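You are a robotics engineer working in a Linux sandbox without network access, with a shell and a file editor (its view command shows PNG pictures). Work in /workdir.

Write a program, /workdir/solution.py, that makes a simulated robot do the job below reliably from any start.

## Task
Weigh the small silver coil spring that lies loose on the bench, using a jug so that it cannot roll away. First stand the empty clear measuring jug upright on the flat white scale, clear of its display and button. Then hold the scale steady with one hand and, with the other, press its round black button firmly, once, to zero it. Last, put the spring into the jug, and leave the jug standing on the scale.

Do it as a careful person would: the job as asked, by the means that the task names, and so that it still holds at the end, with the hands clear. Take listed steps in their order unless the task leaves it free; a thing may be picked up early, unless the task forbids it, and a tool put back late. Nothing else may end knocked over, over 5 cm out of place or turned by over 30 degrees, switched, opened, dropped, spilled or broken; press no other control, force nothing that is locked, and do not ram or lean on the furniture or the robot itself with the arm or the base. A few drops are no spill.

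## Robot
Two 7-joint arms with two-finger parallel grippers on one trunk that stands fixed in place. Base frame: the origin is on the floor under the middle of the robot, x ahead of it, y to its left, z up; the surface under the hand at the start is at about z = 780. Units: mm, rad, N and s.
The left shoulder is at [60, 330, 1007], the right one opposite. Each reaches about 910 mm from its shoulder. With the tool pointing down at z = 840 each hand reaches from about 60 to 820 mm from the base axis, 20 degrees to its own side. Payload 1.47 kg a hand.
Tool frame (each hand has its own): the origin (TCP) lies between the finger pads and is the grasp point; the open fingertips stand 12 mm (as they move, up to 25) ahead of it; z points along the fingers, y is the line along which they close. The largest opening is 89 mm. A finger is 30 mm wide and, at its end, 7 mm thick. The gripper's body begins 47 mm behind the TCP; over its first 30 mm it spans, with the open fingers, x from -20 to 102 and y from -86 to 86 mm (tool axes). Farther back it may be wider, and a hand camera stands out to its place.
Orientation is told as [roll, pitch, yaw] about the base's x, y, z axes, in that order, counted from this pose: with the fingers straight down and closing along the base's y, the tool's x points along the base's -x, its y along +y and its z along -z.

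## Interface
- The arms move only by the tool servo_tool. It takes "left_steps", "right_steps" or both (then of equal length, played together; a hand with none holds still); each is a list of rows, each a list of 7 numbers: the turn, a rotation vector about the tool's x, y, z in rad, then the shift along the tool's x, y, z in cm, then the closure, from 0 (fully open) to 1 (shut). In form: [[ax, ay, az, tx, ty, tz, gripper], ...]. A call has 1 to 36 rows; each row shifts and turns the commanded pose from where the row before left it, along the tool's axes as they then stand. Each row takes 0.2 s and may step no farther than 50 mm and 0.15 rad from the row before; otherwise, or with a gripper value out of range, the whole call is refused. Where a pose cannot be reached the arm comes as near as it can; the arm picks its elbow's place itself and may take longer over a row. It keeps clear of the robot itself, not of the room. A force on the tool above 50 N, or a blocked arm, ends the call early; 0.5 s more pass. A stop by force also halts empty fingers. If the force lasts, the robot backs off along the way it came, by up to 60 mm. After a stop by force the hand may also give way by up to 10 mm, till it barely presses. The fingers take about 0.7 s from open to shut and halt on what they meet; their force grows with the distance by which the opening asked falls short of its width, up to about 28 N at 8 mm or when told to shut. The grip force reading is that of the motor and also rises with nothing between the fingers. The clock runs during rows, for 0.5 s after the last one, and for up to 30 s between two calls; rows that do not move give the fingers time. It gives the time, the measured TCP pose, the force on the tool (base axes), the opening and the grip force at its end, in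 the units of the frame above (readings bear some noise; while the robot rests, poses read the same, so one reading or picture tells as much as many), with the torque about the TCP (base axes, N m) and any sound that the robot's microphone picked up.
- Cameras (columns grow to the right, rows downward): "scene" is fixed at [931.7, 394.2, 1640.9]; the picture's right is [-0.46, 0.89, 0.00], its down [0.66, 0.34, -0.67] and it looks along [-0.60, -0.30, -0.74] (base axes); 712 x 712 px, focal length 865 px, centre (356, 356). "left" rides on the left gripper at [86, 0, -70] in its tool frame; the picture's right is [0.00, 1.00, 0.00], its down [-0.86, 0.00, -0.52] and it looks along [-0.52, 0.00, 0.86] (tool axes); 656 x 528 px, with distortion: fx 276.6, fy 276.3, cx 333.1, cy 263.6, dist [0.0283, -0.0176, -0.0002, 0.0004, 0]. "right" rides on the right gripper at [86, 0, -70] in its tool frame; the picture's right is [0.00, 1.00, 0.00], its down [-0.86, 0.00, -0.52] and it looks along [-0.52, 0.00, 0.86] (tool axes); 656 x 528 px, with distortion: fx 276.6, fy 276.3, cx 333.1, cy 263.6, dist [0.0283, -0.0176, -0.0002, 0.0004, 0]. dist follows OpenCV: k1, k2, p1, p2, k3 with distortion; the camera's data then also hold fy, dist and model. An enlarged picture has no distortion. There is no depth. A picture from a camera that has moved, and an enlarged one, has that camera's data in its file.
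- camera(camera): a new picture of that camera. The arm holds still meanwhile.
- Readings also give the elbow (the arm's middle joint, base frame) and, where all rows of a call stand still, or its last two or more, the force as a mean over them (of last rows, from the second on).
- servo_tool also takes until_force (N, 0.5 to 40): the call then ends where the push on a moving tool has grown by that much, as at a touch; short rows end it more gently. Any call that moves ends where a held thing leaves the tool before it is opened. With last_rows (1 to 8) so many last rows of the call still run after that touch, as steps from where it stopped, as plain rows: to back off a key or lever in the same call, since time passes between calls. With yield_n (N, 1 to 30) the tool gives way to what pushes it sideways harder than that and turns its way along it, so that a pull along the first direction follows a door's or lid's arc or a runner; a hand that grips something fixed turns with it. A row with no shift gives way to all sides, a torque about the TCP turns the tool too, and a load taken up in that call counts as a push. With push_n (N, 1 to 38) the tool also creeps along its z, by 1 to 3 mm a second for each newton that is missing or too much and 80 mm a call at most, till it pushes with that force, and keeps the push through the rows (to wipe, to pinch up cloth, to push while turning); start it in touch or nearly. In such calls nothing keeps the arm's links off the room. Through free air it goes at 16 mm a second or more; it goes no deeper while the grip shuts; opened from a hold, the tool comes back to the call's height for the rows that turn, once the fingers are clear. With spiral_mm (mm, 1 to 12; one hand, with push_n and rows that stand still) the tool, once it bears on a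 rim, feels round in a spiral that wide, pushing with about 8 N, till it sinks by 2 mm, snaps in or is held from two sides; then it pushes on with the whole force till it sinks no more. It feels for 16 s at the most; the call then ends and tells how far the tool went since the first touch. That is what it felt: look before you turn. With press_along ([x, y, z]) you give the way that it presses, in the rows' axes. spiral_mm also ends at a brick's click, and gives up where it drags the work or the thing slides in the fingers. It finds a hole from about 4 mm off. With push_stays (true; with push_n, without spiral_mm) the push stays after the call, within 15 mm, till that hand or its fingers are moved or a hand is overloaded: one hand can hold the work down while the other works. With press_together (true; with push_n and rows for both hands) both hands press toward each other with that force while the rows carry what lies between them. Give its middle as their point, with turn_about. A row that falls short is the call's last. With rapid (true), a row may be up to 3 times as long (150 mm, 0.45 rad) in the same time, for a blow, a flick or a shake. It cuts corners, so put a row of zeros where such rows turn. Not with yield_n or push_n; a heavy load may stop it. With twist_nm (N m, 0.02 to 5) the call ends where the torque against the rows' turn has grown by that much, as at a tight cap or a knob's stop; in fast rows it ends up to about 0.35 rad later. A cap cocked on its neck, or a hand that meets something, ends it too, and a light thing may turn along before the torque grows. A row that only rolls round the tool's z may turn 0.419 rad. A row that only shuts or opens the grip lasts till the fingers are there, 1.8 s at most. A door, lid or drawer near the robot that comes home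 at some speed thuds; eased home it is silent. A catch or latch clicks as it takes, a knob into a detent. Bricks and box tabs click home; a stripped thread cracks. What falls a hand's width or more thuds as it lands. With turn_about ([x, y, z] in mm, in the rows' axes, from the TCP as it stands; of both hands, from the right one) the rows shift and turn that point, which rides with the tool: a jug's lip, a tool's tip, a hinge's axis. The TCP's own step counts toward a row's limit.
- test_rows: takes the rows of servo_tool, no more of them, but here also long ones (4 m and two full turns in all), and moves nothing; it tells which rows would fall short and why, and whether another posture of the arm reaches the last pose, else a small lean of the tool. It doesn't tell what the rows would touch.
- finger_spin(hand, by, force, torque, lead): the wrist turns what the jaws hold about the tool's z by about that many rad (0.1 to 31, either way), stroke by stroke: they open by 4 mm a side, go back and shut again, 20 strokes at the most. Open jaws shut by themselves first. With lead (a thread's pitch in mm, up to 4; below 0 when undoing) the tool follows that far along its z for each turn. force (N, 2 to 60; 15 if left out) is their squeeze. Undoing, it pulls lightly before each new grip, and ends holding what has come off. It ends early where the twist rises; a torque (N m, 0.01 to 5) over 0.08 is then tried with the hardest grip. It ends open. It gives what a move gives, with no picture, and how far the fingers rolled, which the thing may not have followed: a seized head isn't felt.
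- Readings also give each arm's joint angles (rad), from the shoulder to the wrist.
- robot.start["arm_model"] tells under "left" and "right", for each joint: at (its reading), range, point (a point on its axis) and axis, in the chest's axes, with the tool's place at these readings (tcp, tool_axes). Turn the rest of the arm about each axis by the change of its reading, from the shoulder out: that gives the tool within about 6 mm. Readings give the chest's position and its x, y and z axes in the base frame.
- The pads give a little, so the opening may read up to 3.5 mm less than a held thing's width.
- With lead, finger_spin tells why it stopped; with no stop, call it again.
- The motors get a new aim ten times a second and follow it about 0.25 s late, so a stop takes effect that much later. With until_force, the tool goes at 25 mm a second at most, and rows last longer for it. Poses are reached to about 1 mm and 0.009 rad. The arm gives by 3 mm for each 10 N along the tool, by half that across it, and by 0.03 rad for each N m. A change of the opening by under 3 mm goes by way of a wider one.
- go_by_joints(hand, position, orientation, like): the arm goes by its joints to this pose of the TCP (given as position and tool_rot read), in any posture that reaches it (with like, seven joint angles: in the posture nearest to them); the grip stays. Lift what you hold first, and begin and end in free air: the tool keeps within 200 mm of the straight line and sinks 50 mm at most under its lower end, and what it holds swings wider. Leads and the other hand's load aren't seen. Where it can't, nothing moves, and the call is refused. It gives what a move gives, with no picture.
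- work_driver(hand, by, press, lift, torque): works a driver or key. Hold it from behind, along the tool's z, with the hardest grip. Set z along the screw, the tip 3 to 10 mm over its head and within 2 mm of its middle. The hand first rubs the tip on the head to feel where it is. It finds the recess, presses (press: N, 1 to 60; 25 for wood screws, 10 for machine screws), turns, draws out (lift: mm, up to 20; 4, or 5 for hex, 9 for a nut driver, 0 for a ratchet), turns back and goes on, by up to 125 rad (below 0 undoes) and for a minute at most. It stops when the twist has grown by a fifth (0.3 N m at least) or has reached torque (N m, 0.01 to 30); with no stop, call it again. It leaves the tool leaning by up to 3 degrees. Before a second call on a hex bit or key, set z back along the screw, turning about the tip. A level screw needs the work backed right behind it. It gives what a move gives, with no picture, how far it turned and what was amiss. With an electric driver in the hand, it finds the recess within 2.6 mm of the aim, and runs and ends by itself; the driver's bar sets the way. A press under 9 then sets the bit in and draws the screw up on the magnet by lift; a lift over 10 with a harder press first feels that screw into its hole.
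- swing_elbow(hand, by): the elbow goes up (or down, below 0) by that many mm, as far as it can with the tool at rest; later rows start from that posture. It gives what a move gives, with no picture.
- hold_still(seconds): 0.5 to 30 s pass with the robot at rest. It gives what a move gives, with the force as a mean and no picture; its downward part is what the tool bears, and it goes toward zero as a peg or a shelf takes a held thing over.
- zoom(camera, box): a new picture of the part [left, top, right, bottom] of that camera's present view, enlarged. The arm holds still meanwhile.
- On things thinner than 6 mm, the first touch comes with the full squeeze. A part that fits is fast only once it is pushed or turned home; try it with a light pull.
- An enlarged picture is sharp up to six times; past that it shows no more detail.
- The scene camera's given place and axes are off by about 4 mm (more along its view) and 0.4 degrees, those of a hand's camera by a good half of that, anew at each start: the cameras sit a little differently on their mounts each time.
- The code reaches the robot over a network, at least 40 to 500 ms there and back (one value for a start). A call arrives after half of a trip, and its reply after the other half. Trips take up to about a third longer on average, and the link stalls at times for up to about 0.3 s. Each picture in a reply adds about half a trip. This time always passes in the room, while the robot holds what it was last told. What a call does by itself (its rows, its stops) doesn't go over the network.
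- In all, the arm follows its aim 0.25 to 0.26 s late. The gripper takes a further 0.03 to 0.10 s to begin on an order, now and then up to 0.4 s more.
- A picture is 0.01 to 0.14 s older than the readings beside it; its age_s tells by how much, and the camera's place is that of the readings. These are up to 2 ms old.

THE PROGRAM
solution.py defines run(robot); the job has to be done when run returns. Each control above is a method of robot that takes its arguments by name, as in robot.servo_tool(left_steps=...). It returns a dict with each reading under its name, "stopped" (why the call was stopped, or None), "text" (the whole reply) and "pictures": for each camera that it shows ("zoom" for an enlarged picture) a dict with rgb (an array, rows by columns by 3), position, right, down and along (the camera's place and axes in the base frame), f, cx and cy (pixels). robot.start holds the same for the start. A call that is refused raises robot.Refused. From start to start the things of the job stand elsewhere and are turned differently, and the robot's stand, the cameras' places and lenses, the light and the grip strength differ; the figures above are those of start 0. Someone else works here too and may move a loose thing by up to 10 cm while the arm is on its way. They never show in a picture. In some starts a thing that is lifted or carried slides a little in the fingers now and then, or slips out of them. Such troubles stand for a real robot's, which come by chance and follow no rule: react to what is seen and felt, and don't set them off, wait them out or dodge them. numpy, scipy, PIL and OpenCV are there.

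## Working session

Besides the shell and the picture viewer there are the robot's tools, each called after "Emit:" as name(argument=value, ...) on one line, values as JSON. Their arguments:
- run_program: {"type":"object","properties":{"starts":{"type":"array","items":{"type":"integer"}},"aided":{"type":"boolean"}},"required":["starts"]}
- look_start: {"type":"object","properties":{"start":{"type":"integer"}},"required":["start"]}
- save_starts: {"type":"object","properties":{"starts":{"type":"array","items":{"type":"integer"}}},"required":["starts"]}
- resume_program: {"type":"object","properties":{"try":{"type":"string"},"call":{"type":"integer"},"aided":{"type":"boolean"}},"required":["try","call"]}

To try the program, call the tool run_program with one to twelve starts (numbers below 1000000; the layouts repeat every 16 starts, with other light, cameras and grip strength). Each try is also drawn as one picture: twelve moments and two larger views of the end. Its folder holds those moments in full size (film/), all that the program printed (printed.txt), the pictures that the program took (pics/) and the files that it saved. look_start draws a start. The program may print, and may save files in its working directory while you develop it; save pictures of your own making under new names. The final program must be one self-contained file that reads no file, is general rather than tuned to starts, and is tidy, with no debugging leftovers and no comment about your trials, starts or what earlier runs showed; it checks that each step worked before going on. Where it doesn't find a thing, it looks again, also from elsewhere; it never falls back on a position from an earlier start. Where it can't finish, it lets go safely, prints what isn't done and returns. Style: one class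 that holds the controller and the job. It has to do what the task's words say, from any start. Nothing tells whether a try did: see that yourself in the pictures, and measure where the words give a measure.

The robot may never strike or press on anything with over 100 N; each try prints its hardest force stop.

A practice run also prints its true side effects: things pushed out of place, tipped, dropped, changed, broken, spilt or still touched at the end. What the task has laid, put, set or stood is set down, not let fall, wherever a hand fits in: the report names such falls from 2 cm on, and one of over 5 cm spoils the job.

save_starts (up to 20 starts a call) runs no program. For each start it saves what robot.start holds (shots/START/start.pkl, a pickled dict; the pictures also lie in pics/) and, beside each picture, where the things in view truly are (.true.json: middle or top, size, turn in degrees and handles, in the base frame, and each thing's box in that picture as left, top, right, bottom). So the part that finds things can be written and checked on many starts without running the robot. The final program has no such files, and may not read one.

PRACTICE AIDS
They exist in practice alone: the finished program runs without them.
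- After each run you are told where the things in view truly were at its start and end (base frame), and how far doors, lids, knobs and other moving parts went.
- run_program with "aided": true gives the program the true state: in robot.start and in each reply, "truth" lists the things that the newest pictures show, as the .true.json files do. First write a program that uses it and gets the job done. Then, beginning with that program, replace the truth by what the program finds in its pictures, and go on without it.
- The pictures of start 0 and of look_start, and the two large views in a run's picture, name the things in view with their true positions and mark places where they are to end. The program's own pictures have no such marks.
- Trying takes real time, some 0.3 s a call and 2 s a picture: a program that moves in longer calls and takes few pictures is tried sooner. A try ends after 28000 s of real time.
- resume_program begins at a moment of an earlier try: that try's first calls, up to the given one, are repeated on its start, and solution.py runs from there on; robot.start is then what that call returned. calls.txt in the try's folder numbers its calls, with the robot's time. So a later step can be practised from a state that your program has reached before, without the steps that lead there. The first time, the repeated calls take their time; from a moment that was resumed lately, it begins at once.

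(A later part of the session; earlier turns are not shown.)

Emit:
run_program(starts=[20000,21009,22018,23027,24036,25045,26054,27063,28072,29081,30090,31099])

```text
start 20000: the program ran to its end; ended at 207 s after 119 calls; force stops 0; side effects: none; picture: runs/033_start20000/film.png
truly, at the start (base frame, mm): measuring jug middle [562.0, 341.0, 852.0], turned 57.0 degrees; parts scale pan top [455.0, 0.0, 798.0], turned 174.0 degrees; parts scale middle [457.0, 18.0, 789.0], turned 174.0 degrees; parts scale tare button middle [412.0, 109.0, 799.0], slid to -0.0 (shut 0.0, open 2.0); coil spring middle [475.0, -201.0, 791.0], turned -14.0 degrees
truly, at the end (base frame, mm): measuring jug middle [468.0, -1.0, 870.0], turned -4.0 degrees; parts scale pan top [455.0, 0.0, 798.0], turned 174.0 degrees; parts scale middle [457.0, 18.0, 789.0], turned 174.0 degrees; parts scale tare button middle [412.0, 109.0, 799.0], slid to -0.0 (shut 0.0, open 2.0); coil spring middle [454.0, -6.0, 813.0], turned 2.0 degrees; thread tape spool middle [551.0, -320.0, 787.0], turned -90.0 degrees
truly, parts that move: parts scale tare button slides from 0 (shut) to 2 (open) mm: -0 at the start, -0 to 2 on the way, -0 at the end; bit case latch turns from 0 (shut) to 100 (open) degrees: -0 at the start, -0 to -0 on the way, -0 at the end; bit case lid turns from 0 (shut) to 100 (open) degrees: -0 at the start, -0 to -0 on the way, -0 at the end; inner red case latch turns from 0 (shut) to 110 (open) degrees: 0 at the start, 0 to 0 on the way, 0 at the end; red case lid turns from 0 (shut) to 100 (open) degrees: -0 at the start, -0 to -0 on the way, -0 at the end; carton end flap turns from -70 (shut) to 40 (open) degrees: -0.1 at the start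, -0.1 to -0.1 on the way, -0.1 at the end; carton top flap turns from -60 (shut) to 65 (open) degrees: 0 at the start, 0 to 0 on the way, 0 at the end; outer red case latch turns from 0 (shut) to 110 (open) degrees: 0 at the start, 0 to 0 on the way, 0 at the end
place_jug: the jug is no longer where it was
Done.

start 21009: the program ran to its end; ended at 171 s after 113 calls; force stops 0; side effects: none; picture: runs/033_start21009/film.png
truly, at the start (base frame, mm): measuring jug middle [432.0, 341.0, 852.0], turned 17.0 degrees; parts scale pan top [506.0, 68.0, 798.0], turned -161.0 degrees; parts scale middle [500.0, 85.0, 789.0], turned -161.0 degrees; parts scale tare button middle [420.0, 149.0, 799.0], slid to -0.0 (shut 0.0, open 2.0); coil spring middle [595.0, -290.0, 791.0], turned -144.0 degrees; thread tape spool middle [500.0, -225.0, 787.0], turned -90.0 degrees
truly, at the end (base frame, mm): measuring jug middle [520.0, 70.0, 870.0], turned 4.0 degrees; parts scale pan top [506.0, 68.0, 798.0], turned -161.0 degrees; parts scale middle [500.0, 85.0, 789.0], turned -161.0 degrees; parts scale tare button middle [420.0, 149.0, 799.0], slid to -0.0 (shut 0.0, open 2.0); coil spring middle [482.0, 49.0, 813.0], turned -85.0 degrees; thread tape spool middle [500.0, -225.0, 787.0], turned -90.0 degrees
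truly, parts that move: parts scale tare button slides from 0 (shut) to 2 (open) mm: -0 at the start, -0 to 2 on the way, -0 at the end; inner red case latch turns from 0 (shut) to 110 (open) degrees: 0 at the start, 0 to 0 on the way, 0 at the end; carton end flap turns from -70 (shut) to 40 (open) degrees: -0.1 at the start, -0.1 to -0.1 on the way, -0.1 at the end; carton bottom flap turns from -100 (shut) to 30 (open) degrees: 0.1 at the start, 0.1 to 0.1 on the way, 0.1 at the end; carton top flap turns from -60 (shut) to 65 (open) degrees: 0 at the start, 0 to 0 on the way, 0 at the end; bit case latch turns from 0 (shut) to 100 (open) degrees: -0 at the start, -0 to -0 on the way, -0 at the end; bit case lid turns from 0 (shut) to 100 (open) degrees: -0 at the start, -0 to -0 on the way, -0 at the end
place_jug: the jug is no longer where it was
Done.

start 22018: the program ran to its end; ended at 155 s after 96 calls; force stops 0; side effects: none; picture: runs/033_start22018/film.png
truly, at the start (base frame, mm): measuring jug middle [600.0, 339.0, 852.0], turned 106.0 degrees; parts scale pan top [505.0, 74.0, 798.0], turned 52.0 degrees; parts scale middle [519.0, 63.0, 789.0], turned 52.0 degrees; parts scale tare button middle [621.0, 53.0, 799.0], slid to -0.0 (shut 0.0, open 2.0); coil spring middle [635.0, -329.0, 791.0], turned 164.0 degrees
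truly, at the end (base frame, mm): measuring jug middle [510.0, 84.0, 870.0], turned 71.0 degrees; parts scale pan top [505.0, 74.0, 798.0], turned 52.0 degrees; parts scale middle [519.0, 63.0, 789.0], turned 52.0 degrees; parts scale tare button middle [621.0, 53.0, 799.0], slid to -0.0 (shut 0.0, open 2.0); coil spring middle [497.0, 72.0, 813.0], turned 172.0 degrees; thread tape spool middle [550.0, -245.0, 787.0], turned -90.0 degrees
truly, parts that move: parts scale tare button slides from 0 (shut) to 2 (open) mm: -0 at the start, -0 to 2 on the way, -0 at the end; inner red case latch turns from 0 (shut) to 110 (open) degrees: 0 at the start, 0 to 0 on the way, 0 at the end; outer red case latch turns from 0 (shut) to 110 (open) degrees: 0 at the start, 0 to 0 on the way, 0 at the end; red case lid turns from 0 (shut) to 100 (open) degrees: -0 at the start, -0 to -0 on the way, -0 at the end; carton end flap turns from -70 (shut) to 40 (open) degrees: -0.1 at the start, -0.1 to -0.1 on the way, -0.1 at the end; carton bottom flap turns from -100 (shut) to 30 (open) degrees: 0.1 at the start, 0.1 to 0.1 on the way, 0.1 at the end; carton top flap turns from -60 (shut) to 65 (open) degrees: 0 at the start, 0 to 0 on the way, 0 at the end; bit case latch turns from 0 (shut) to 100 (open) degrees: -0 at the start, -0 to -0 on the way, -0 at the end
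Done.

start 23027: the program ran to its end; ended at 145 s after 94 calls; force stops 0; side effects: none; picture: runs/033_start23027/film.png
truly, at the start (base frame, mm): measuring jug middle [489.0, 197.0, 852.0], turned -136.0 degrees; parts scale pan top [548.0, -171.0, 798.0], turned -82.0 degrees; parts scale middle [530.0, -173.0, 789.0], turned -82.0 degrees; parts scale tare button middle [453.0, -240.0, 799.0], slid to -0.0 (shut 0.0, open 2.0); coil spring middle [487.0, -402.0, 791.0], turned -165.0 degrees
truly, at the end (base frame, mm): measuring jug middle [548.0, -158.0, 870.0], turned 97.0 degrees; parts scale pan top [548.0, -171.0, 798.0], turned -82.0 degrees; parts scale middle [530.0, -173.0, 789.0], turned -82.0 degrees; parts scale tare button middle [453.0, -240.0, 799.0], slid to -0.0 (shut 0.0, open 2.0); coil spring middle [570.0, -201.0, 813.0], turned -148.0 degrees; thread tape spool middle [500.0, -493.0, 787.0], turned -90.0 degrees
truly, parts that move: parts scale tare button slides from 0 (shut) to 2 (open) mm: -0 at the start, -0 to 2 on the way, -0 at the end; inner red case latch turns from 0 (shut) to 110 (open) degrees: 0 at the start, 0 to 0 on the way, 0 at the end; carton end flap turns from -70 (shut) to 40 (open) degrees: -0.1 at the start, -0.1 to -0.1 on the way, -0.1 at the end; bit case latch turns from 0 (shut) to 100 (open) degrees: -0 at the start, -0 to -0 on the way, -0 at the end; bit case lid turns from 0 (shut) to 100 (open) degrees: -0 at the start, -0 to -0 on the way, -0 at the end
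Done.

start 24036: the program ran to its end; ended at 141 s after 97 calls; force stops 0; side effects: none; picture: runs/033_start24036/film.png
truly, at the start (base frame, mm): measuring jug middle [532.0, 490.0, 852.0], turned 17.0 degrees; parts scale pan top [492.0, 116.0, 798.0], turned -80.0 degrees; parts scale middle [474.0, 113.0, 789.0], turned -80.0 degrees; parts scale tare button middle [399.0, 44.0, 799.0], slid to -0.0 (shut 0.0, open 2.0); coil spring middle [420.0, -59.0, 791.0], turned -129.0 degrees
truly, at the end (base frame, mm): measuring jug middle [503.0, 110.0, 870.0], turned -26.0 degrees; parts scale pan top [492.0, 116.0, 798.0], turned -80.0 degrees; parts scale middle [474.0, 113.0, 789.0], turned -80.0 degrees; parts scale tare button middle [399.0, 44.0, 799.0], slid to -0.0 (shut 0.0, open 2.0); coil spring middle [487.0, 119.0, 813.0], turned -91.0 degrees; thread tape spool middle [500.0, -228.0, 787.0], turned -90.0 degrees
truly, parts that move: parts scale tare button slides from 0 (shut) to 2 (open) mm: -0 at the start, -0 to 2 on the way, -0 at the end; bit case latch turns from 0 (shut) to 100 (open) degrees: -0 at the start, -0 to -0 on the way, -0 at the end; bit case lid turns from 0 (shut) to 100 (open) degrees: -0 at the start, -0 to -0 on the way, -0 at the end; inner red case latch turns from 0 (shut) to 110 (open) degrees: 0 at the start, 0 to 0 on the way, 0 at the end; red case lid turns from 0 (shut) to 100 (open) degrees: -0 at the start, -0 to -0 on the way, -0 at the end; carton end flap turns from -70 (shut) to 40 (open) degrees: -0.1 at the start, -0.1 to -0.1 on the way, -0.1 at the end; outer red case latch turns from 0 (shut) to 110 (open) degrees: 0 at the start, 0 to 0 on the way, 0 at the end
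Done.

start 25045: the program ran to its end; ended at 152 s after 99 calls; force stops 0; side effects: none; picture: runs/033_start25045/film.png
truly, at the start (base frame, mm): measuring jug middle [601.0, 414.0, 852.0], turned 90.0 degrees; parts scale pan top [581.0, 168.0, 798.0], turned -128.0 degrees; parts scale middle [567.0, 179.0, 789.0], turned -128.0 degrees; parts scale tare button middle [465.0, 189.0, 799.0], slid to -0.0 (shut 0.0, open 2.0); coil spring middle [368.0, 154.0, 791.0], turned -26.0 degrees; thread tape spool middle [500.0, -97.0, 787.0], turned -90.0 degrees
truly, at the end (base frame, mm): measuring jug middle [592.0, 176.0, 870.0], turned 51.0 degrees; parts scale pan top [581.0, 168.0, 798.0], turned -128.0 degrees; parts scale middle [567.0, 179.0, 789.0], turned -128.0 degrees; parts scale tare button middle [465.0, 189.0, 799.0], slid to -0.0 (shut 0.0, open 2.0); coil spring middle [589.0, 193.0, 813.0], turned 8.0 degrees
truly, parts that move: parts scale tare button slides from 0 (shut) to 2 (open) mm: -0 at the start, -0 to 2 on the way, -0 at the end; inner red case latch turns from 0 (shut) to 110 (open) degrees: 0 at the start, 0 to 0 on the way, 0 at the end; red case lid turns from 0 (shut) to 100 (open) degrees: -0 at the start, -0 to -0 on the way, -0 at the end; outer red case latch turns from 0 (shut) to 110 (open) degrees: 0 at the start, 0 to 0 on the way, 0 at the end; bit case latch turns from 0 (shut) to 100 (open) degrees: -0 at the start, -0 to -0 on the way, -0 at the end
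Done.

start 26054: the program ran to its end; ended at 193 s after 121 calls; force stops 0; side effects: none; picture: runs/033_start26054/film.png
truly, at the start (base frame, mm): measuring jug middle [538.0, 629.0, 852.0], turned -136.0 degrees; parts scale pan top [467.0, 185.0, 798.0], turned -133.0 degrees; parts scale middle [454.0, 197.0, 789.0], turned -133.0 degrees; parts scale tare button middle [354.0, 215.0, 799.0], slid to -0.0 (shut 0.0, open 2.0); coil spring middle [493.0, -188.0, 791.0], turned -78.0 degrees; thread tape spool middle [500.0, -78.0, 787.0], turned -90.0 degrees
truly, at the end (base frame, mm): measuring jug middle [457.0, 174.0, 870.0], turned -131.0 degrees; parts scale pan top [467.0, 185.0, 798.0], turned -133.0 degrees; parts scale middle [454.0, 197.0, 789.0], turned -133.0 degrees; parts scale tare button middle [354.0, 215.0, 799.0], slid to -0.0 (shut 0.0, open 2.0); coil spring middle [456.0, 156.0, 813.0], turned -58.0 degrees
truly, parts that move: parts scale tare button slides from 0 (shut) to 2 (open) mm: -0 at the start, -0 to 2 on the way, -0 at the end; bit case latch turns from 0 (shut) to 100 (open) degrees: -0 at the start, -0 to -0 on the way, -0 at the end; bit case lid turns from 0 (shut) to 100 (open) degrees: -0 at the start, -0 to -0 on the way, -0 at the end; inner red case latch turns from 0 (shut) to 110 (open) degrees: 0 at the start, 0 to 0 on the way, 0 at the end; red case lid turns from 0 (shut) to 100 (open) degrees: -0 at the start, -0 to -0 on the way, -0 at the end; outer red case latch turns from 0 (shut) to 110 (open) degrees: 0 at the start, 0 to 0 on the way, 0 at the end
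place_jug: the jug is no longer where it was
Done.

start 27063: the program ran to its end; ended at 184 s after 110 calls; force stops 0; side effects: none; picture: runs/033_start27063/film.png
truly, at the start (base frame, mm): measuring jug middle [492.0, 349.0, 852.0], turned -36.0 degrees; parts scale pan top [468.0, -50.0, 798.0], turned -90.0 degrees; parts scale middle [450.0, -50.0, 789.0], turned -90.0 degrees; parts scale tare button middle [364.0, -105.0, 799.0], slid to -0.0 (shut 0.0, open 2.0); coil spring middle [570.0, -223.0, 791.0], turned -29.0 degrees
truly, at the end (base frame, mm): measuring jug middle [473.0, -63.0, 870.0], turned -78.0 degrees; parts scale pan top [468.0, -50.0, 798.0], turned -90.0 degrees; parts scale middle [450.0, -50.0, 789.0], turned -90.0 degrees; parts scale tare button middle [364.0, -105.0, 799.0], slid to -0.0 (shut 0.0, open 2.0); coil spring middle [462.0, -21.0, 813.0], turned 4.0 degrees; thread tape spool middle [370.0, -370.0, 787.0], turned -90.0 degrees
truly, parts that move: parts scale tare button slides from 0 (shut) to 2 (open) mm: -0 at the start, -0 to 2 on the way, -0 at the end; inner red case latch turns from 0 (shut) to 110 (open) degrees: 0 at the start, 0 to 0 on the way, 0 at the end; outer red case latch turns from 0 (shut) to 110 (open) degrees: 0 at the start, 0 to 0 on the way, 0 at the end; red case lid turns from 0 (shut) to 100 (open) degrees: -0 at the start, -0 to -0 on the way, -0 at the end; carton end flap turns from -70 (shut) to 40 (open) degrees: -0.1 at the start, -0.1 to -0.1 on the way, -0.1 at the end; bit case latch turns from 0 (shut) to 100 (open) degrees: -0 at the start, -0 to -0 on the way, -0 at the end; bit case lid turns from 0 (shut) to 100 (open) degrees: -0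 at the start, -0 to -0 on the way, -0 at the end
place_jug: the jug is no longer where it was
Done.

start 28072: the program ran to its end; ended at 145 s after 92 calls; force stops 0; side effects: none; picture: runs/033_start28072/film.png
truly, at the start (base frame, mm): measuring jug middle [592.0, 261.0, 852.0], turned -83.0 degrees; parts scale pan top [509.0, -47.0, 798.0], turned -112.0 degrees; parts scale middle [492.0, -40.0, 789.0], turned -112.0 degrees; parts scale tare button middle [392.0, -58.0, 799.0], slid to -0.0 (shut 0.0, open 2.0); coil spring middle [392.0, -275.0, 791.0], turned 19.0 degrees; thread tape spool middle [461.0, -270.0, 787.0], turned -90.0 degrees
truly, at the end (base frame, mm): measuring jug middle [505.0, -63.0, 870.0], turned -108.0 degrees; parts scale pan top [509.0, -47.0, 798.0], turned -112.0 degrees; parts scale middle [492.0, -40.0, 789.0], turned -112.0 degrees; parts scale tare button middle [392.0, -58.0, 799.0], slid to -0.0 (shut 0.0, open 2.0); coil spring middle [528.0, -75.0, 813.0], turned 26.0 degrees; thread tape spool middle [461.0, -270.0, 787.0], turned -90.0 degrees
truly, parts that move: parts scale tare button slides from 0 (shut) to 2 (open) mm: -0 at the start, -0 to 2 on the way, -0 at the end; inner red case latch turns from 0 (shut) to 110 (open) degrees: 0 at the start, 0 to 0 on the way, 0 at the end; red case lid turns from 0 (shut) to 100 (open) degrees: -0 at the start, -0 to -0 on the way, -0 at the end; bit case latch turns from 0 (shut) to 100 (open) degrees: -0 at the start, -0 to -0 on the way, -0 at the end; bit case lid turns from 0 (shut) to 100 (open) degrees: -0 at the start, -0 to -0 on the way, -0 at the end
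Done.

start 29081: the program ran to its end; ended at 196 s after 121 calls; force stops 0; side effects: none; picture: runs/033_start29081/film.png
truly, at the start (base frame, mm): measuring jug middle [551.0, 475.0, 852.0], turned -107.0 degrees; parts scale pan top [616.0, 74.0, 798.0], turned -32.0 degrees; parts scale middle [606.0, 59.0, 789.0], turned -32.0 degrees; parts scale tare button middle [606.0, -43.0, 799.0], slid to -0.0 (shut 0.0, open 2.0); coil spring middle [471.0, -129.0, 791.0], turned -159.0 degrees; inner red case latch middle [741.0, 376.0, 864.0], turned to 0.0 degrees (shut 0.0, open 110.0)
truly, at the end (base frame, mm): measuring jug middle [605.0, 78.0, 870.0], turned 155.0 degrees; parts scale pan top [616.0, 74.0, 798.0], turned -33.0 degrees; parts scale middle [606.0, 59.0, 789.0], turned -33.0 degrees; parts scale tare button middle [606.0, -43.0, 799.0], slid to -0.0 (shut 0.0, open 2.0); coil spring middle [587.0, 77.0, 813.0], turned -114.0 degrees; thread tape spool middle [500.0, -259.0, 787.0], turned -90.0 degrees
truly, parts that move: parts scale tare button slides from 0 (shut) to 2 (open) mm: -0 at the start, -0 to 2 on the way, -0 at the end; inner red case latch turns from 0 (shut) to 110 (open) degrees: 0 at the start, 0 to 0 on the way, 0 at the end; bit case latch turns from 0 (shut) to 100 (open) degrees: -0 at the start, -0 to -0 on the way, -0 at the end; bit case lid turns from 0 (shut) to 100 (open) degrees: -0 at the start, -0 to -0 on the way, -0 at the end; red case lid turns from 0 (shut) to 100 (open) degrees: -0 at the start, -0 to -0 on the way, -0 at the end; carton end flap turns from -70 (shut) to 40 (open) degrees: -0.1 at the start, -0.1 to -0.1 on the way, -0.1 at the end; outer red case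 latch turns from 0 (shut) to 110 (open) degrees: 0 at the start, 0 to 0 on the way, 0 at the end
place_jug: the jug is no longer where it was
Done.

start 30090: the program ran to its end; ended at 160 s after 102 calls; force stops 0; side effects: none; picture: runs/033_start30090/film.png
truly, at the start (base frame, mm): measuring jug middle [490.0, 393.0, 852.0], turned -55.0 degrees; parts scale pan top [468.0, 144.0, 798.0], turned 61.0 degrees; parts scale middle [484.0, 136.0, 789.0], turned 61.0 degrees; parts scale tare button middle [586.0, 143.0, 799.0], slid to -0.0 (shut 0.0, open 2.0); coil spring middle [442.0, -350.0, 791.0], turned 92.0 degrees
truly, at the end (base frame, mm): measuring jug middle [459.0, 132.0, 870.0], turned -119.0 degrees; parts scale pan top [468.0, 144.0, 798.0], turned 61.0 degrees; parts scale middle [484.0, 136.0, 789.0], turned 61.0 degrees; parts scale tare button middle [586.0, 143.0, 799.0], slid to -0.0 (shut 0.0, open 2.0); coil spring middle [477.0, 173.0, 813.0], turned 145.0 degrees; thread tape spool middle [380.0, -370.0, 787.0], turned -90.0 degrees
truly, parts that move: parts scale tare button slides from 0 (shut) to 2 (open) mm: -0 at the start, -0 to 2 on the way, -0 at the end; bit case latch turns from 0 (shut) to 100 (open) degrees: -0 at the start, -0 to -0 on the way, -0 at the end; bit case lid turns from 0 (shut) to 100 (open) degrees: -0 at the start, -0 to -0 on the way, -0 at the end; inner red case latch turns from 0 (shut) to 110 (open) degrees: 0 at the start, 0 to 0 on the way, 0 at the end; red case lid turns from 0 (shut) to 100 (open) degrees: -0 at the start, -0 to -0 on the way, -0 at the end; outer red case latch turns from 0 (shut) to 110 (open) degrees: 0 at the start, 0 to 0 on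 the way, 0 at the end; carton end flap turns from -70 (shut) to 40 (open) degrees: -0.1 at the start, -0.1 to -0.1 on the way, -0.1 at the end; carton bottom flap turns from -100 (shut) to 30 (open) degrees: 0.1 at the start, 0.1 to 0.1 on the way, 0.1 at the end
Done.

start 31099: the program ran to its end; ended at 201 s after 125 calls; force stops 0; side effects: none; picture: runs/033_start31099/film.png
truly, at the start (base frame, mm): measuring jug middle [495.0, 372.0, 852.0], turned 50.0 degrees; parts scale pan top [568.0, 16.0, 798.0], turned -117.0 degrees; parts scale middle [552.0, 24.0, 789.0], turned -117.0 degrees; parts scale tare button middle [450.0, 13.0, 799.0], slid to -0.0 (shut 0.0, open 2.0); coil spring middle [602.0, -246.0, 791.0], turned -102.0 degrees; thread tape spool middle [500.0, -198.0, 787.0], turned -90.0 degrees
truly, at the end (base frame, mm): measuring jug middle [576.0, 28.0, 870.0], turned 46.0 degrees; parts scale pan top [568.0, 16.0, 798.0], turned -117.0 degrees; parts scale middle [552.0, 24.0, 789.0], turned -117.0 degrees; parts scale tare button middle [450.0, 13.0, 799.0], slid to -0.0 (shut 0.0, open 2.0); coil spring middle [549.0, -9.0, 813.0], turned -67.0 degrees; thread tape spool middle [500.0, -198.0, 787.0], turned -90.0 degrees
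truly, parts that move: parts scale tare button slides from 0 (shut) to 2 (open) mm: -0 at the start, -0 to 2 on the way, -0 at the end; inner red case latch turns from 0 (shut) to 110 (open) degrees: 0 at the start, 0 to 0 on the way, 0 at the end; outer red case latch turns from 0 (shut) to 110 (open) degrees: 0 at the start, 0 to 0 on the way, 0 at the end; red case lid turns from 0 (shut) to 100 (open) degrees: -0 at the start, -0 to -0 on the way, -0 at the end; bit case latch turns from 0 (shut) to 100 (open) degrees: -0 at the start, -0 to -0 on the way, -0 at the end; bit case lid turns from 0 (shut) to 100 (open) degrees: -0 at the start, -0 to -0 on the way, -0 at the end
place_jug: a finger met the jug's rim
place_jug: the left hand did not get where it was sent
place_jug: the left hand did not get where it was sent
place_jug: the left hand did not get where it was sent
place_jug: the left hand did not get where it was sent
place_jug: the left hand did not get where it was sent
Done.
```

```bash
cd /workdir && cp solution.py good_033.py && python3 fin.py 033; head -50 runs/033_start31099/calls.txt | tr '\n' ';'; ls runs/033_start31099/pics | grep png | head -20 | tr '\n' ' '
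```

```text
033_start20000 ['##0#', '0#', '###'] hold_still 1
033_start21009 ['##0#', '0#', '###'] hold_still 1
033_start22018 ['##0#', '0#', '###'] hold_still 1
033_start23027 ['##0#', '0#', '###'] hold_still 1
033_start24036 ['##0#', '0#', '###'] hold_still 1
033_start25045 ['##0#', '0#', '###'] hold_still 1
033_start26054 ['##0#', '0#', '###'] hold_still 1
033_start27063 ['##0#', '0#', '###'] hold_still 1
033_start28072 ['##0#', '0#', '###'] hold_still 1
033_start29081 ['##0#', '0#', '###'] hold_still 1
033_start30090 ['##0#', '0#', '###'] hold_still 1
033_start31099 ['##0#', '0#', '###'] hold_still 1
1 4.3 s go_by_joints;2 5.4 s servo_tool;3 9.4 s go_by_joints;4 10.5 s servo_tool;5 10.7 s camera;6 10.9 s camera;7 17.2 s go_by_joints;8 18.2 s servo_tool;9 19.7 s go_by_joints;10 20.8 s servo_tool;11 20.9 s zoom;12 24.6 s go_by_joints;13 26.0 s servo_tool;14 27.1 s servo_tool;15 27.3 s zoom;16 28.7 s servo_tool;17 30.1 s servo_tool;18 32.0 s servo_tool;19 33.6 s go_by_joints;20 35.1 s servo_tool;21 37.0 s go_by_joints;22 38.1 s servo_tool;23 38.2 s camera;24 38.5 s camera;25 44.0 s go_by_joints;26 45.0 s servo_tool;27 46.5 s go_by_joints;28 47.5 s servo_tool;29 47.7 s zoom;30 51.7 s go_by_joints;31 53.1 s servo_tool;32 54.2 s servo_tool;33 54.4 s zoom;34 55.8 s servo_tool;35 58.6 s servo_tool;36 58.8 s zoom;37 60.2 s servo_tool;38 62.1 s servo_tool;39 64.2 s servo_tool;40 66.0 s servo_tool;41 70.2 s servo_tool;42 70.4 s camera;43 71.6 s servo_tool;44 74.2 s servo_tool;45 75.7 s servo_tool;46 77.4 s servo_tool;47 78.8 s servo_tool;48 79.7 s servo_tool;49 80.6 s servo_tool;50 81.4 s servo_tool;000_left.png 000_right.png 000_scene.png 007_left.png 008_right.png 014_zoom.png 019_zoom.png 029_left.png 030_right.png 036_zoom.png 041_zoom.png 045_zoom.png 053_left.png 072_left.png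 073_right.png 079_zoom.png 083_left.png 085_left.png 087_left.png 099_zoom.png 
```

View /workdir/m.png

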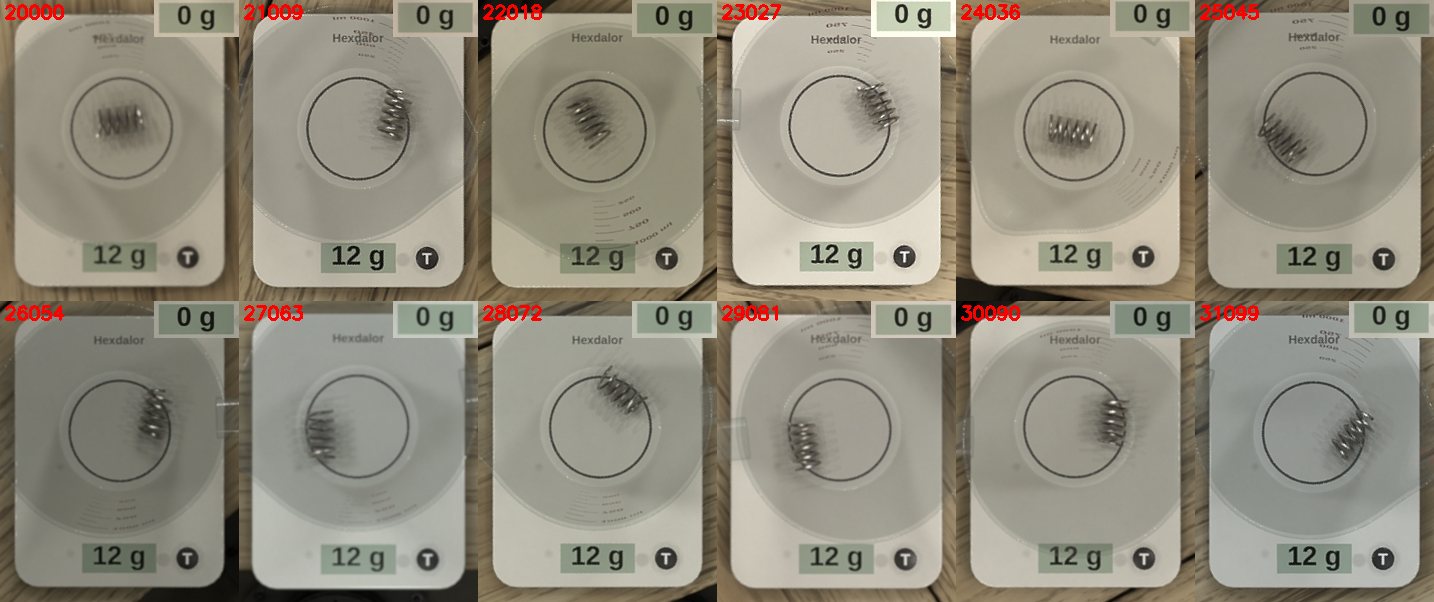

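View /workdir/runs/033_start31099/film.png

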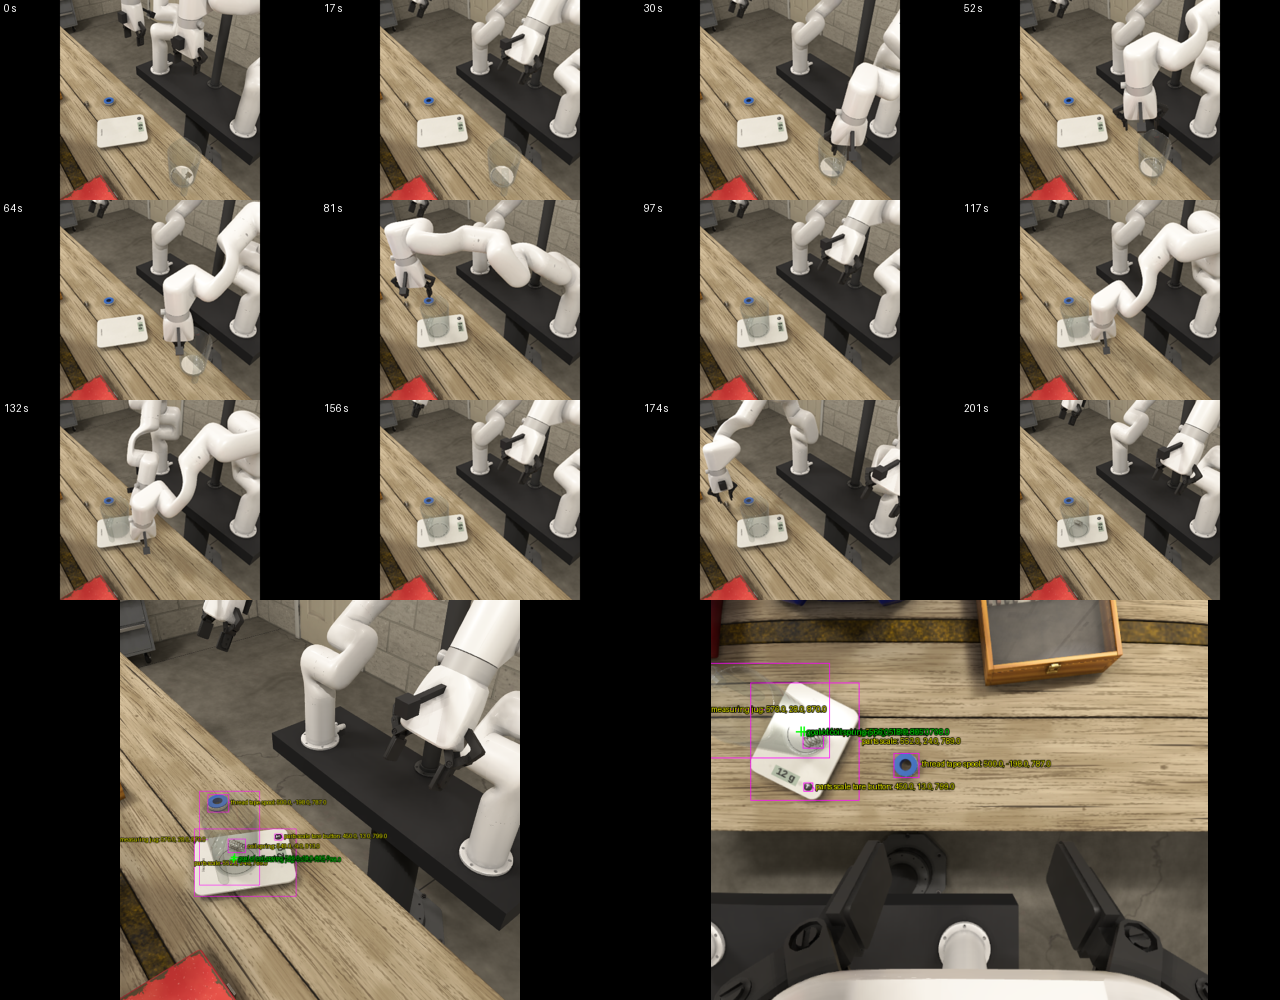

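```bash
cd /workdir && md5sum solution.py good_033.py && ls && wc -l solution.py
```

```text
eed370de8e9002c0d286d98aaee0450e  solution.py
eed370de8e9002c0d286d98aaee0450e  good_033.py
base.py
build.sh
chk.py
ed.py
fin.py
final.py
good_018.py
good_020.py
good_031.py
good_033.py
hold.py
lg.sh
lint.py
m.png
mont.py
pic.py
pics
rl.py
runs
shots
solution.py
src
src_v1
src_v2
src_v3
start0
t1.py
t10.py
t11.py
t12.py
t13.py
t14.py
t15.py
t16.py
t17.py
t18.py
t19.py
t2.py
t20.py
t21.py
t22.py
t3.py
t4.py
t5.py
t6.py
t7.py
t8.py
t9.py
tv.py
util.py
zm.py
1432 solution.py
```

```bash
cd /workdir && cat src/arm.py
```

```text
# Arms, hands and their room

def arm_frames(model, angles):
    """For rows of joint angles: the tool's place and axes, and each joint's point and axis."""
    count = len(angles)
    axes, shift = np.tile(np.eye(3), (count, 1, 1)), np.tile(model["chest"], (count, 1))
    points, directions = [], []
    for k in range(7):
        points.append(axes @ model["point"][k] + shift)
        directions.append(axes @ model["axis"][k])
        axes = axes @ turn(np.outer(angles[:, k] - model["at"][k], model["axis"][k]))
        shift = points[-1] - axes @ model["point"][k]
    return (axes @ model["tcp"] + shift, axes @ model["tool_axes"].T,
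            np.stack(points, 1), np.stack(directions, 1))


def follow(model, angles, places, attitudes):
    """Follow a batch of tool paths by the least joint motion.

    Gives the joint angles along each path, and how far the tool stays off it at each step.
    """
    angles = np.array(np.broadcast_to(angles, (len(places), 7)))
    low, high = model["range"].T
    trace, misses = [], []
    for step in range(places.shape[1]):
        for _ in range(3):
            place, axes, points, directions = arm_frames(model, angles)
            miss = np.hstack([(places[:, step] - place) / 300, Rotation.from_matrix(
                attitudes[:, step] @ axes.transpose(0, 2, 1)).as_rotvec()])
            rates = np.concatenate([np.cross(directions, place[:, None] - points) / 300,
                                    directions], 2)
            gram = rates.transpose(0, 2, 1) @ rates + 1e-3 * np.eye(6)
            change = (rates @ np.linalg.solve(gram, miss[..., None]))[..., 0]
            angles = np.clip(angles + np.clip(change, -0.3, 0.3), low, high)
        misses.append(300 * np.linalg.norm(miss, axis=1))
        trace.append(angles)
    return np.stack(trace, 1), np.stack(misses, 1)


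def arm_balls(model, angles):
    """The arm and hand as balls: their middles for each row of joint angles, and their radii."""
    place, axes, joints, _ = arm_frames(model, angles)
    hand = np.array([[0, 0, 0, 25], [0, 28, -60, 36], [0, -28, -60, 36], [-5, 0, -115, 60],
                     [90, 0, -83, 27], [0, 0, -190, 48], [0, 0, -260, 52]], float)
    middles = [place + axes @ ball[:3] for ball in hand]
    middles += list(np.linspace(joints[:, 3], joints[:, 5], 6))
    middles += list(np.linspace(joints[:, 1], joints[:, 3], 4, endpoint=False))
    return np.stack(middles, 1), np.concatenate([hand[:, 3], np.full(10, 66.0)])


def arm_gap(a, b):
    """The least gap between two arms, for each pair of their postures."""
    (middles_a, radii_a), (middles_b, radii_b) = a, b
    distance = np.linalg.norm(middles_a[:, None, :, None] - middles_b[None, :, None], axis=-1)
    return (distance - radii_a[:, None] - radii_b).min((2, 3))


def hand_points(opening):
    """Points all over the hand's surface, in its tool frame."""
    points = []
    for box in hand_boxes(opening):
        grid = np.stack(np.meshgrid(*[np.linspace(a, b, int(abs(b - a) / 18) + 2)
                                      for a, b in box]), -1).reshape(-1, 3)
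        points.append(grid[np.isclose(grid[..., None], box).any((1, 2))])
    return np.concatenate(points)


def swept(routes, opening):
    """The hand's points at all poses of each route."""
    points = hand_points(opening)
    return np.array([np.concatenate([pose.p + points @ pose.R.T for pose in route])
                     for route in routes])


def box_gap(points, middle, half):
    beyond = abs(points - middle) - half
    return np.linalg.norm(np.maximum(beyond, 0), axis=-1) + np.minimum(beyond.max(-1), 0)


def jug_gap(jug, points, handle=True):
    """How far these points are from the jug, taken as solid."""
    local = within(jug, points)
    height = np.clip(local[..., 2], 0, JUG_HEIGHT)
    out = np.hypot(local[..., 0], local[..., 1]) - np.interp(height, (0, JUG_HEIGHT),
                                                            (JUG_FOOT, JUG_RIM))
    over = local[..., 2] - JUG_HEIGHT
    gap = np.hypot(np.maximum(out, 0), np.maximum(over, 0)) + np.minimum(np.maximum(out, over), 0)
    if handle:
        gap = np.minimum(gap, box_gap(local, (75, 0, 80), (26, 11, 56)))
        gap = np.minimum(gap, box_gap(local, (-58, 0, 130), (16, 16, 15)))
    return gap


def scale_gap(scale, points):
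    return box_gap(within(scale, points), (0, 0, -9), (*SCALE_HALF, 9))


def shortfall(gap, least, wished):
    """The cost of a gap: none from the wished one on, 1 at the least one, and ruin below it."""
    return np.where(gap < least, np.inf, (np.maximum(wished - gap, 0) / (wished - least)) ** 2)


def choose(options, aim):
    """The rest of the cheapest of these options, each of which begins with its cost."""
    best = min(options, key=lambda option: option[0])
    if not np.isfinite(best[0]):
        raise RuntimeError("there is no free way to " + aim)
    return best[1:]


# Poses and routes

def alike(a, b, distance, angle):
    """Whether two poses lie within this distance and about this angle of each other."""
    return np.linalg.norm(a.p - b.p) < distance and abs(a.R - b.R).max() < angle


def backed(pose, distance):
    """The pose drawn back along its fingers."""
    return Pose(pose.p - distance * pose.R[:, 2], pose.R)


def raised(pose, height):
    return Pose(pose.p + height * UP, pose.R)


def aloft(pose):
    """The pose at the height from which a hand can go anywhere."""
    return raised(pose, max(TRAVEL_HEIGHT - pose.p[2], 0))


def approach(pose, distance):
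    """The route to a pose: straight down from aloft, then this far along the fingers."""
    return [aloft(backed(pose, distance)), backed(pose, distance), pose]


def overhead(point, height):
    """The pose in which the hand's camera looks straight down on a point."""
    axes = attitude(np.pi, CAMERA_PITCH, np.pi)
    return Pose(at_level(point, BENCH + height) - axes @ CAMERA_AT, axes)


def lookout(hand, side, x=420.0):
    """The pose from which a hand surveys the bench, this far out on its own side."""
    return overhead((x, side if hand == "left" else -side), 480)


def wall_grasp(jug, angle, flip):
    """The grasp on the jug's wall, at this angle from its handle."""
    toward = jug.yaw + angle
    return Pose(jug.p + WALL_RADIUS * heading(toward) + WALL_HEIGHT * UP,
                attitude(toward + flip * np.pi / 2, WALL_SLOPE, toward))


def carry_route(jug, target, angle, flip):
    """The poses above the jug, at it, lifted, and over its new place."""
    take, put = wall_grasp(jug, angle, flip), wall_grasp(target, angle, flip)
    level = BENCH + CARRY_HEIGHT
    return [raised(take, 75), take, raised(take, level - jug.p[2]),
            raised(put, level - target.p[2])]


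def scale_holds(scale):
    """Poses and costs of holding the scale: fingertips across its edge, where nothing weighs."""
    holds = []
    for (x, y, outward), aside, lean, flip in product(
            HOLDS, np.radians((-36, -18, 0, 18, 36)), np.radians((14, 21, 28, 35)), (0, np.pi)):
        toward = scale.yaw + outward + aside
        axes = attitude(toward + flip, lean, toward)
        holds.append((Pose(on(scale, x, y) - TIP * axes[:, 2], axes),
                      0.5 * lean + 0.3 * abs(aside) + 0.3 * (y < 0)))
    return holds


def touching(point, axes):
    """The pose in which the lowest edge of the shut fingertips lies at this point."""
    downward = -axes[2, :2]
    edge = np.where(abs(downward) > 0.04, np.sign(downward), 0) * (14.0, 6.0)
    return Pose(point - axes @ (*edge, TIP), axes)


def button_presses(scale, jug):
    """Poses and costs of touching the button, with the hand leaning away from the jug."""
    button = at_level(on(scale, *BUTTON), BUTTON_TOP)
    outward = np.arctan2(button[1] - jug.p[1], button[0] - jug.p[0])
    return [(touching(button, attitude(toward + quarter * np.pi / 2, lean, toward)), 1.5 * lean)
            for toward, lean, quarter in product(outward + np.radians(np.arange(-75, 76, 15)),
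                                                 np.radians((0, 8, 15, 22)), range(4))]


def spring_grasp(spring, grip):
    """The pose for this grip on the spring, with the fingertips just above its bed."""
    yaw = spring.yaw + grip.quarter * np.pi / 2
    axes = attitude(yaw, grip.lean, yaw)
    depth = max(SPRING_WIDTH / 2 - 1.5 - 15 * abs(np.sin(grip.lean)), 3.0)
    return Pose(spring.p + grip.aside * heading(yaw) - depth * UP - (TIP + 1) * axes[:, 2], axes)


def spring_opening(grip):
    """The fingers' opening on the way to the spring: round its sides, or round its ends."""
    return (SPRING_LENGTH if grip.quarter % 2 else SPRING_WIDTH) + 24


def drop_route(jug, axes):
    """The route into the jug's mouth, till the fingers' links, which are wider, near its rim."""
    return approach(Pose(jug.p + JUG_HEIGHT * UP + 31 * axes[:, 2], axes), 90)
```

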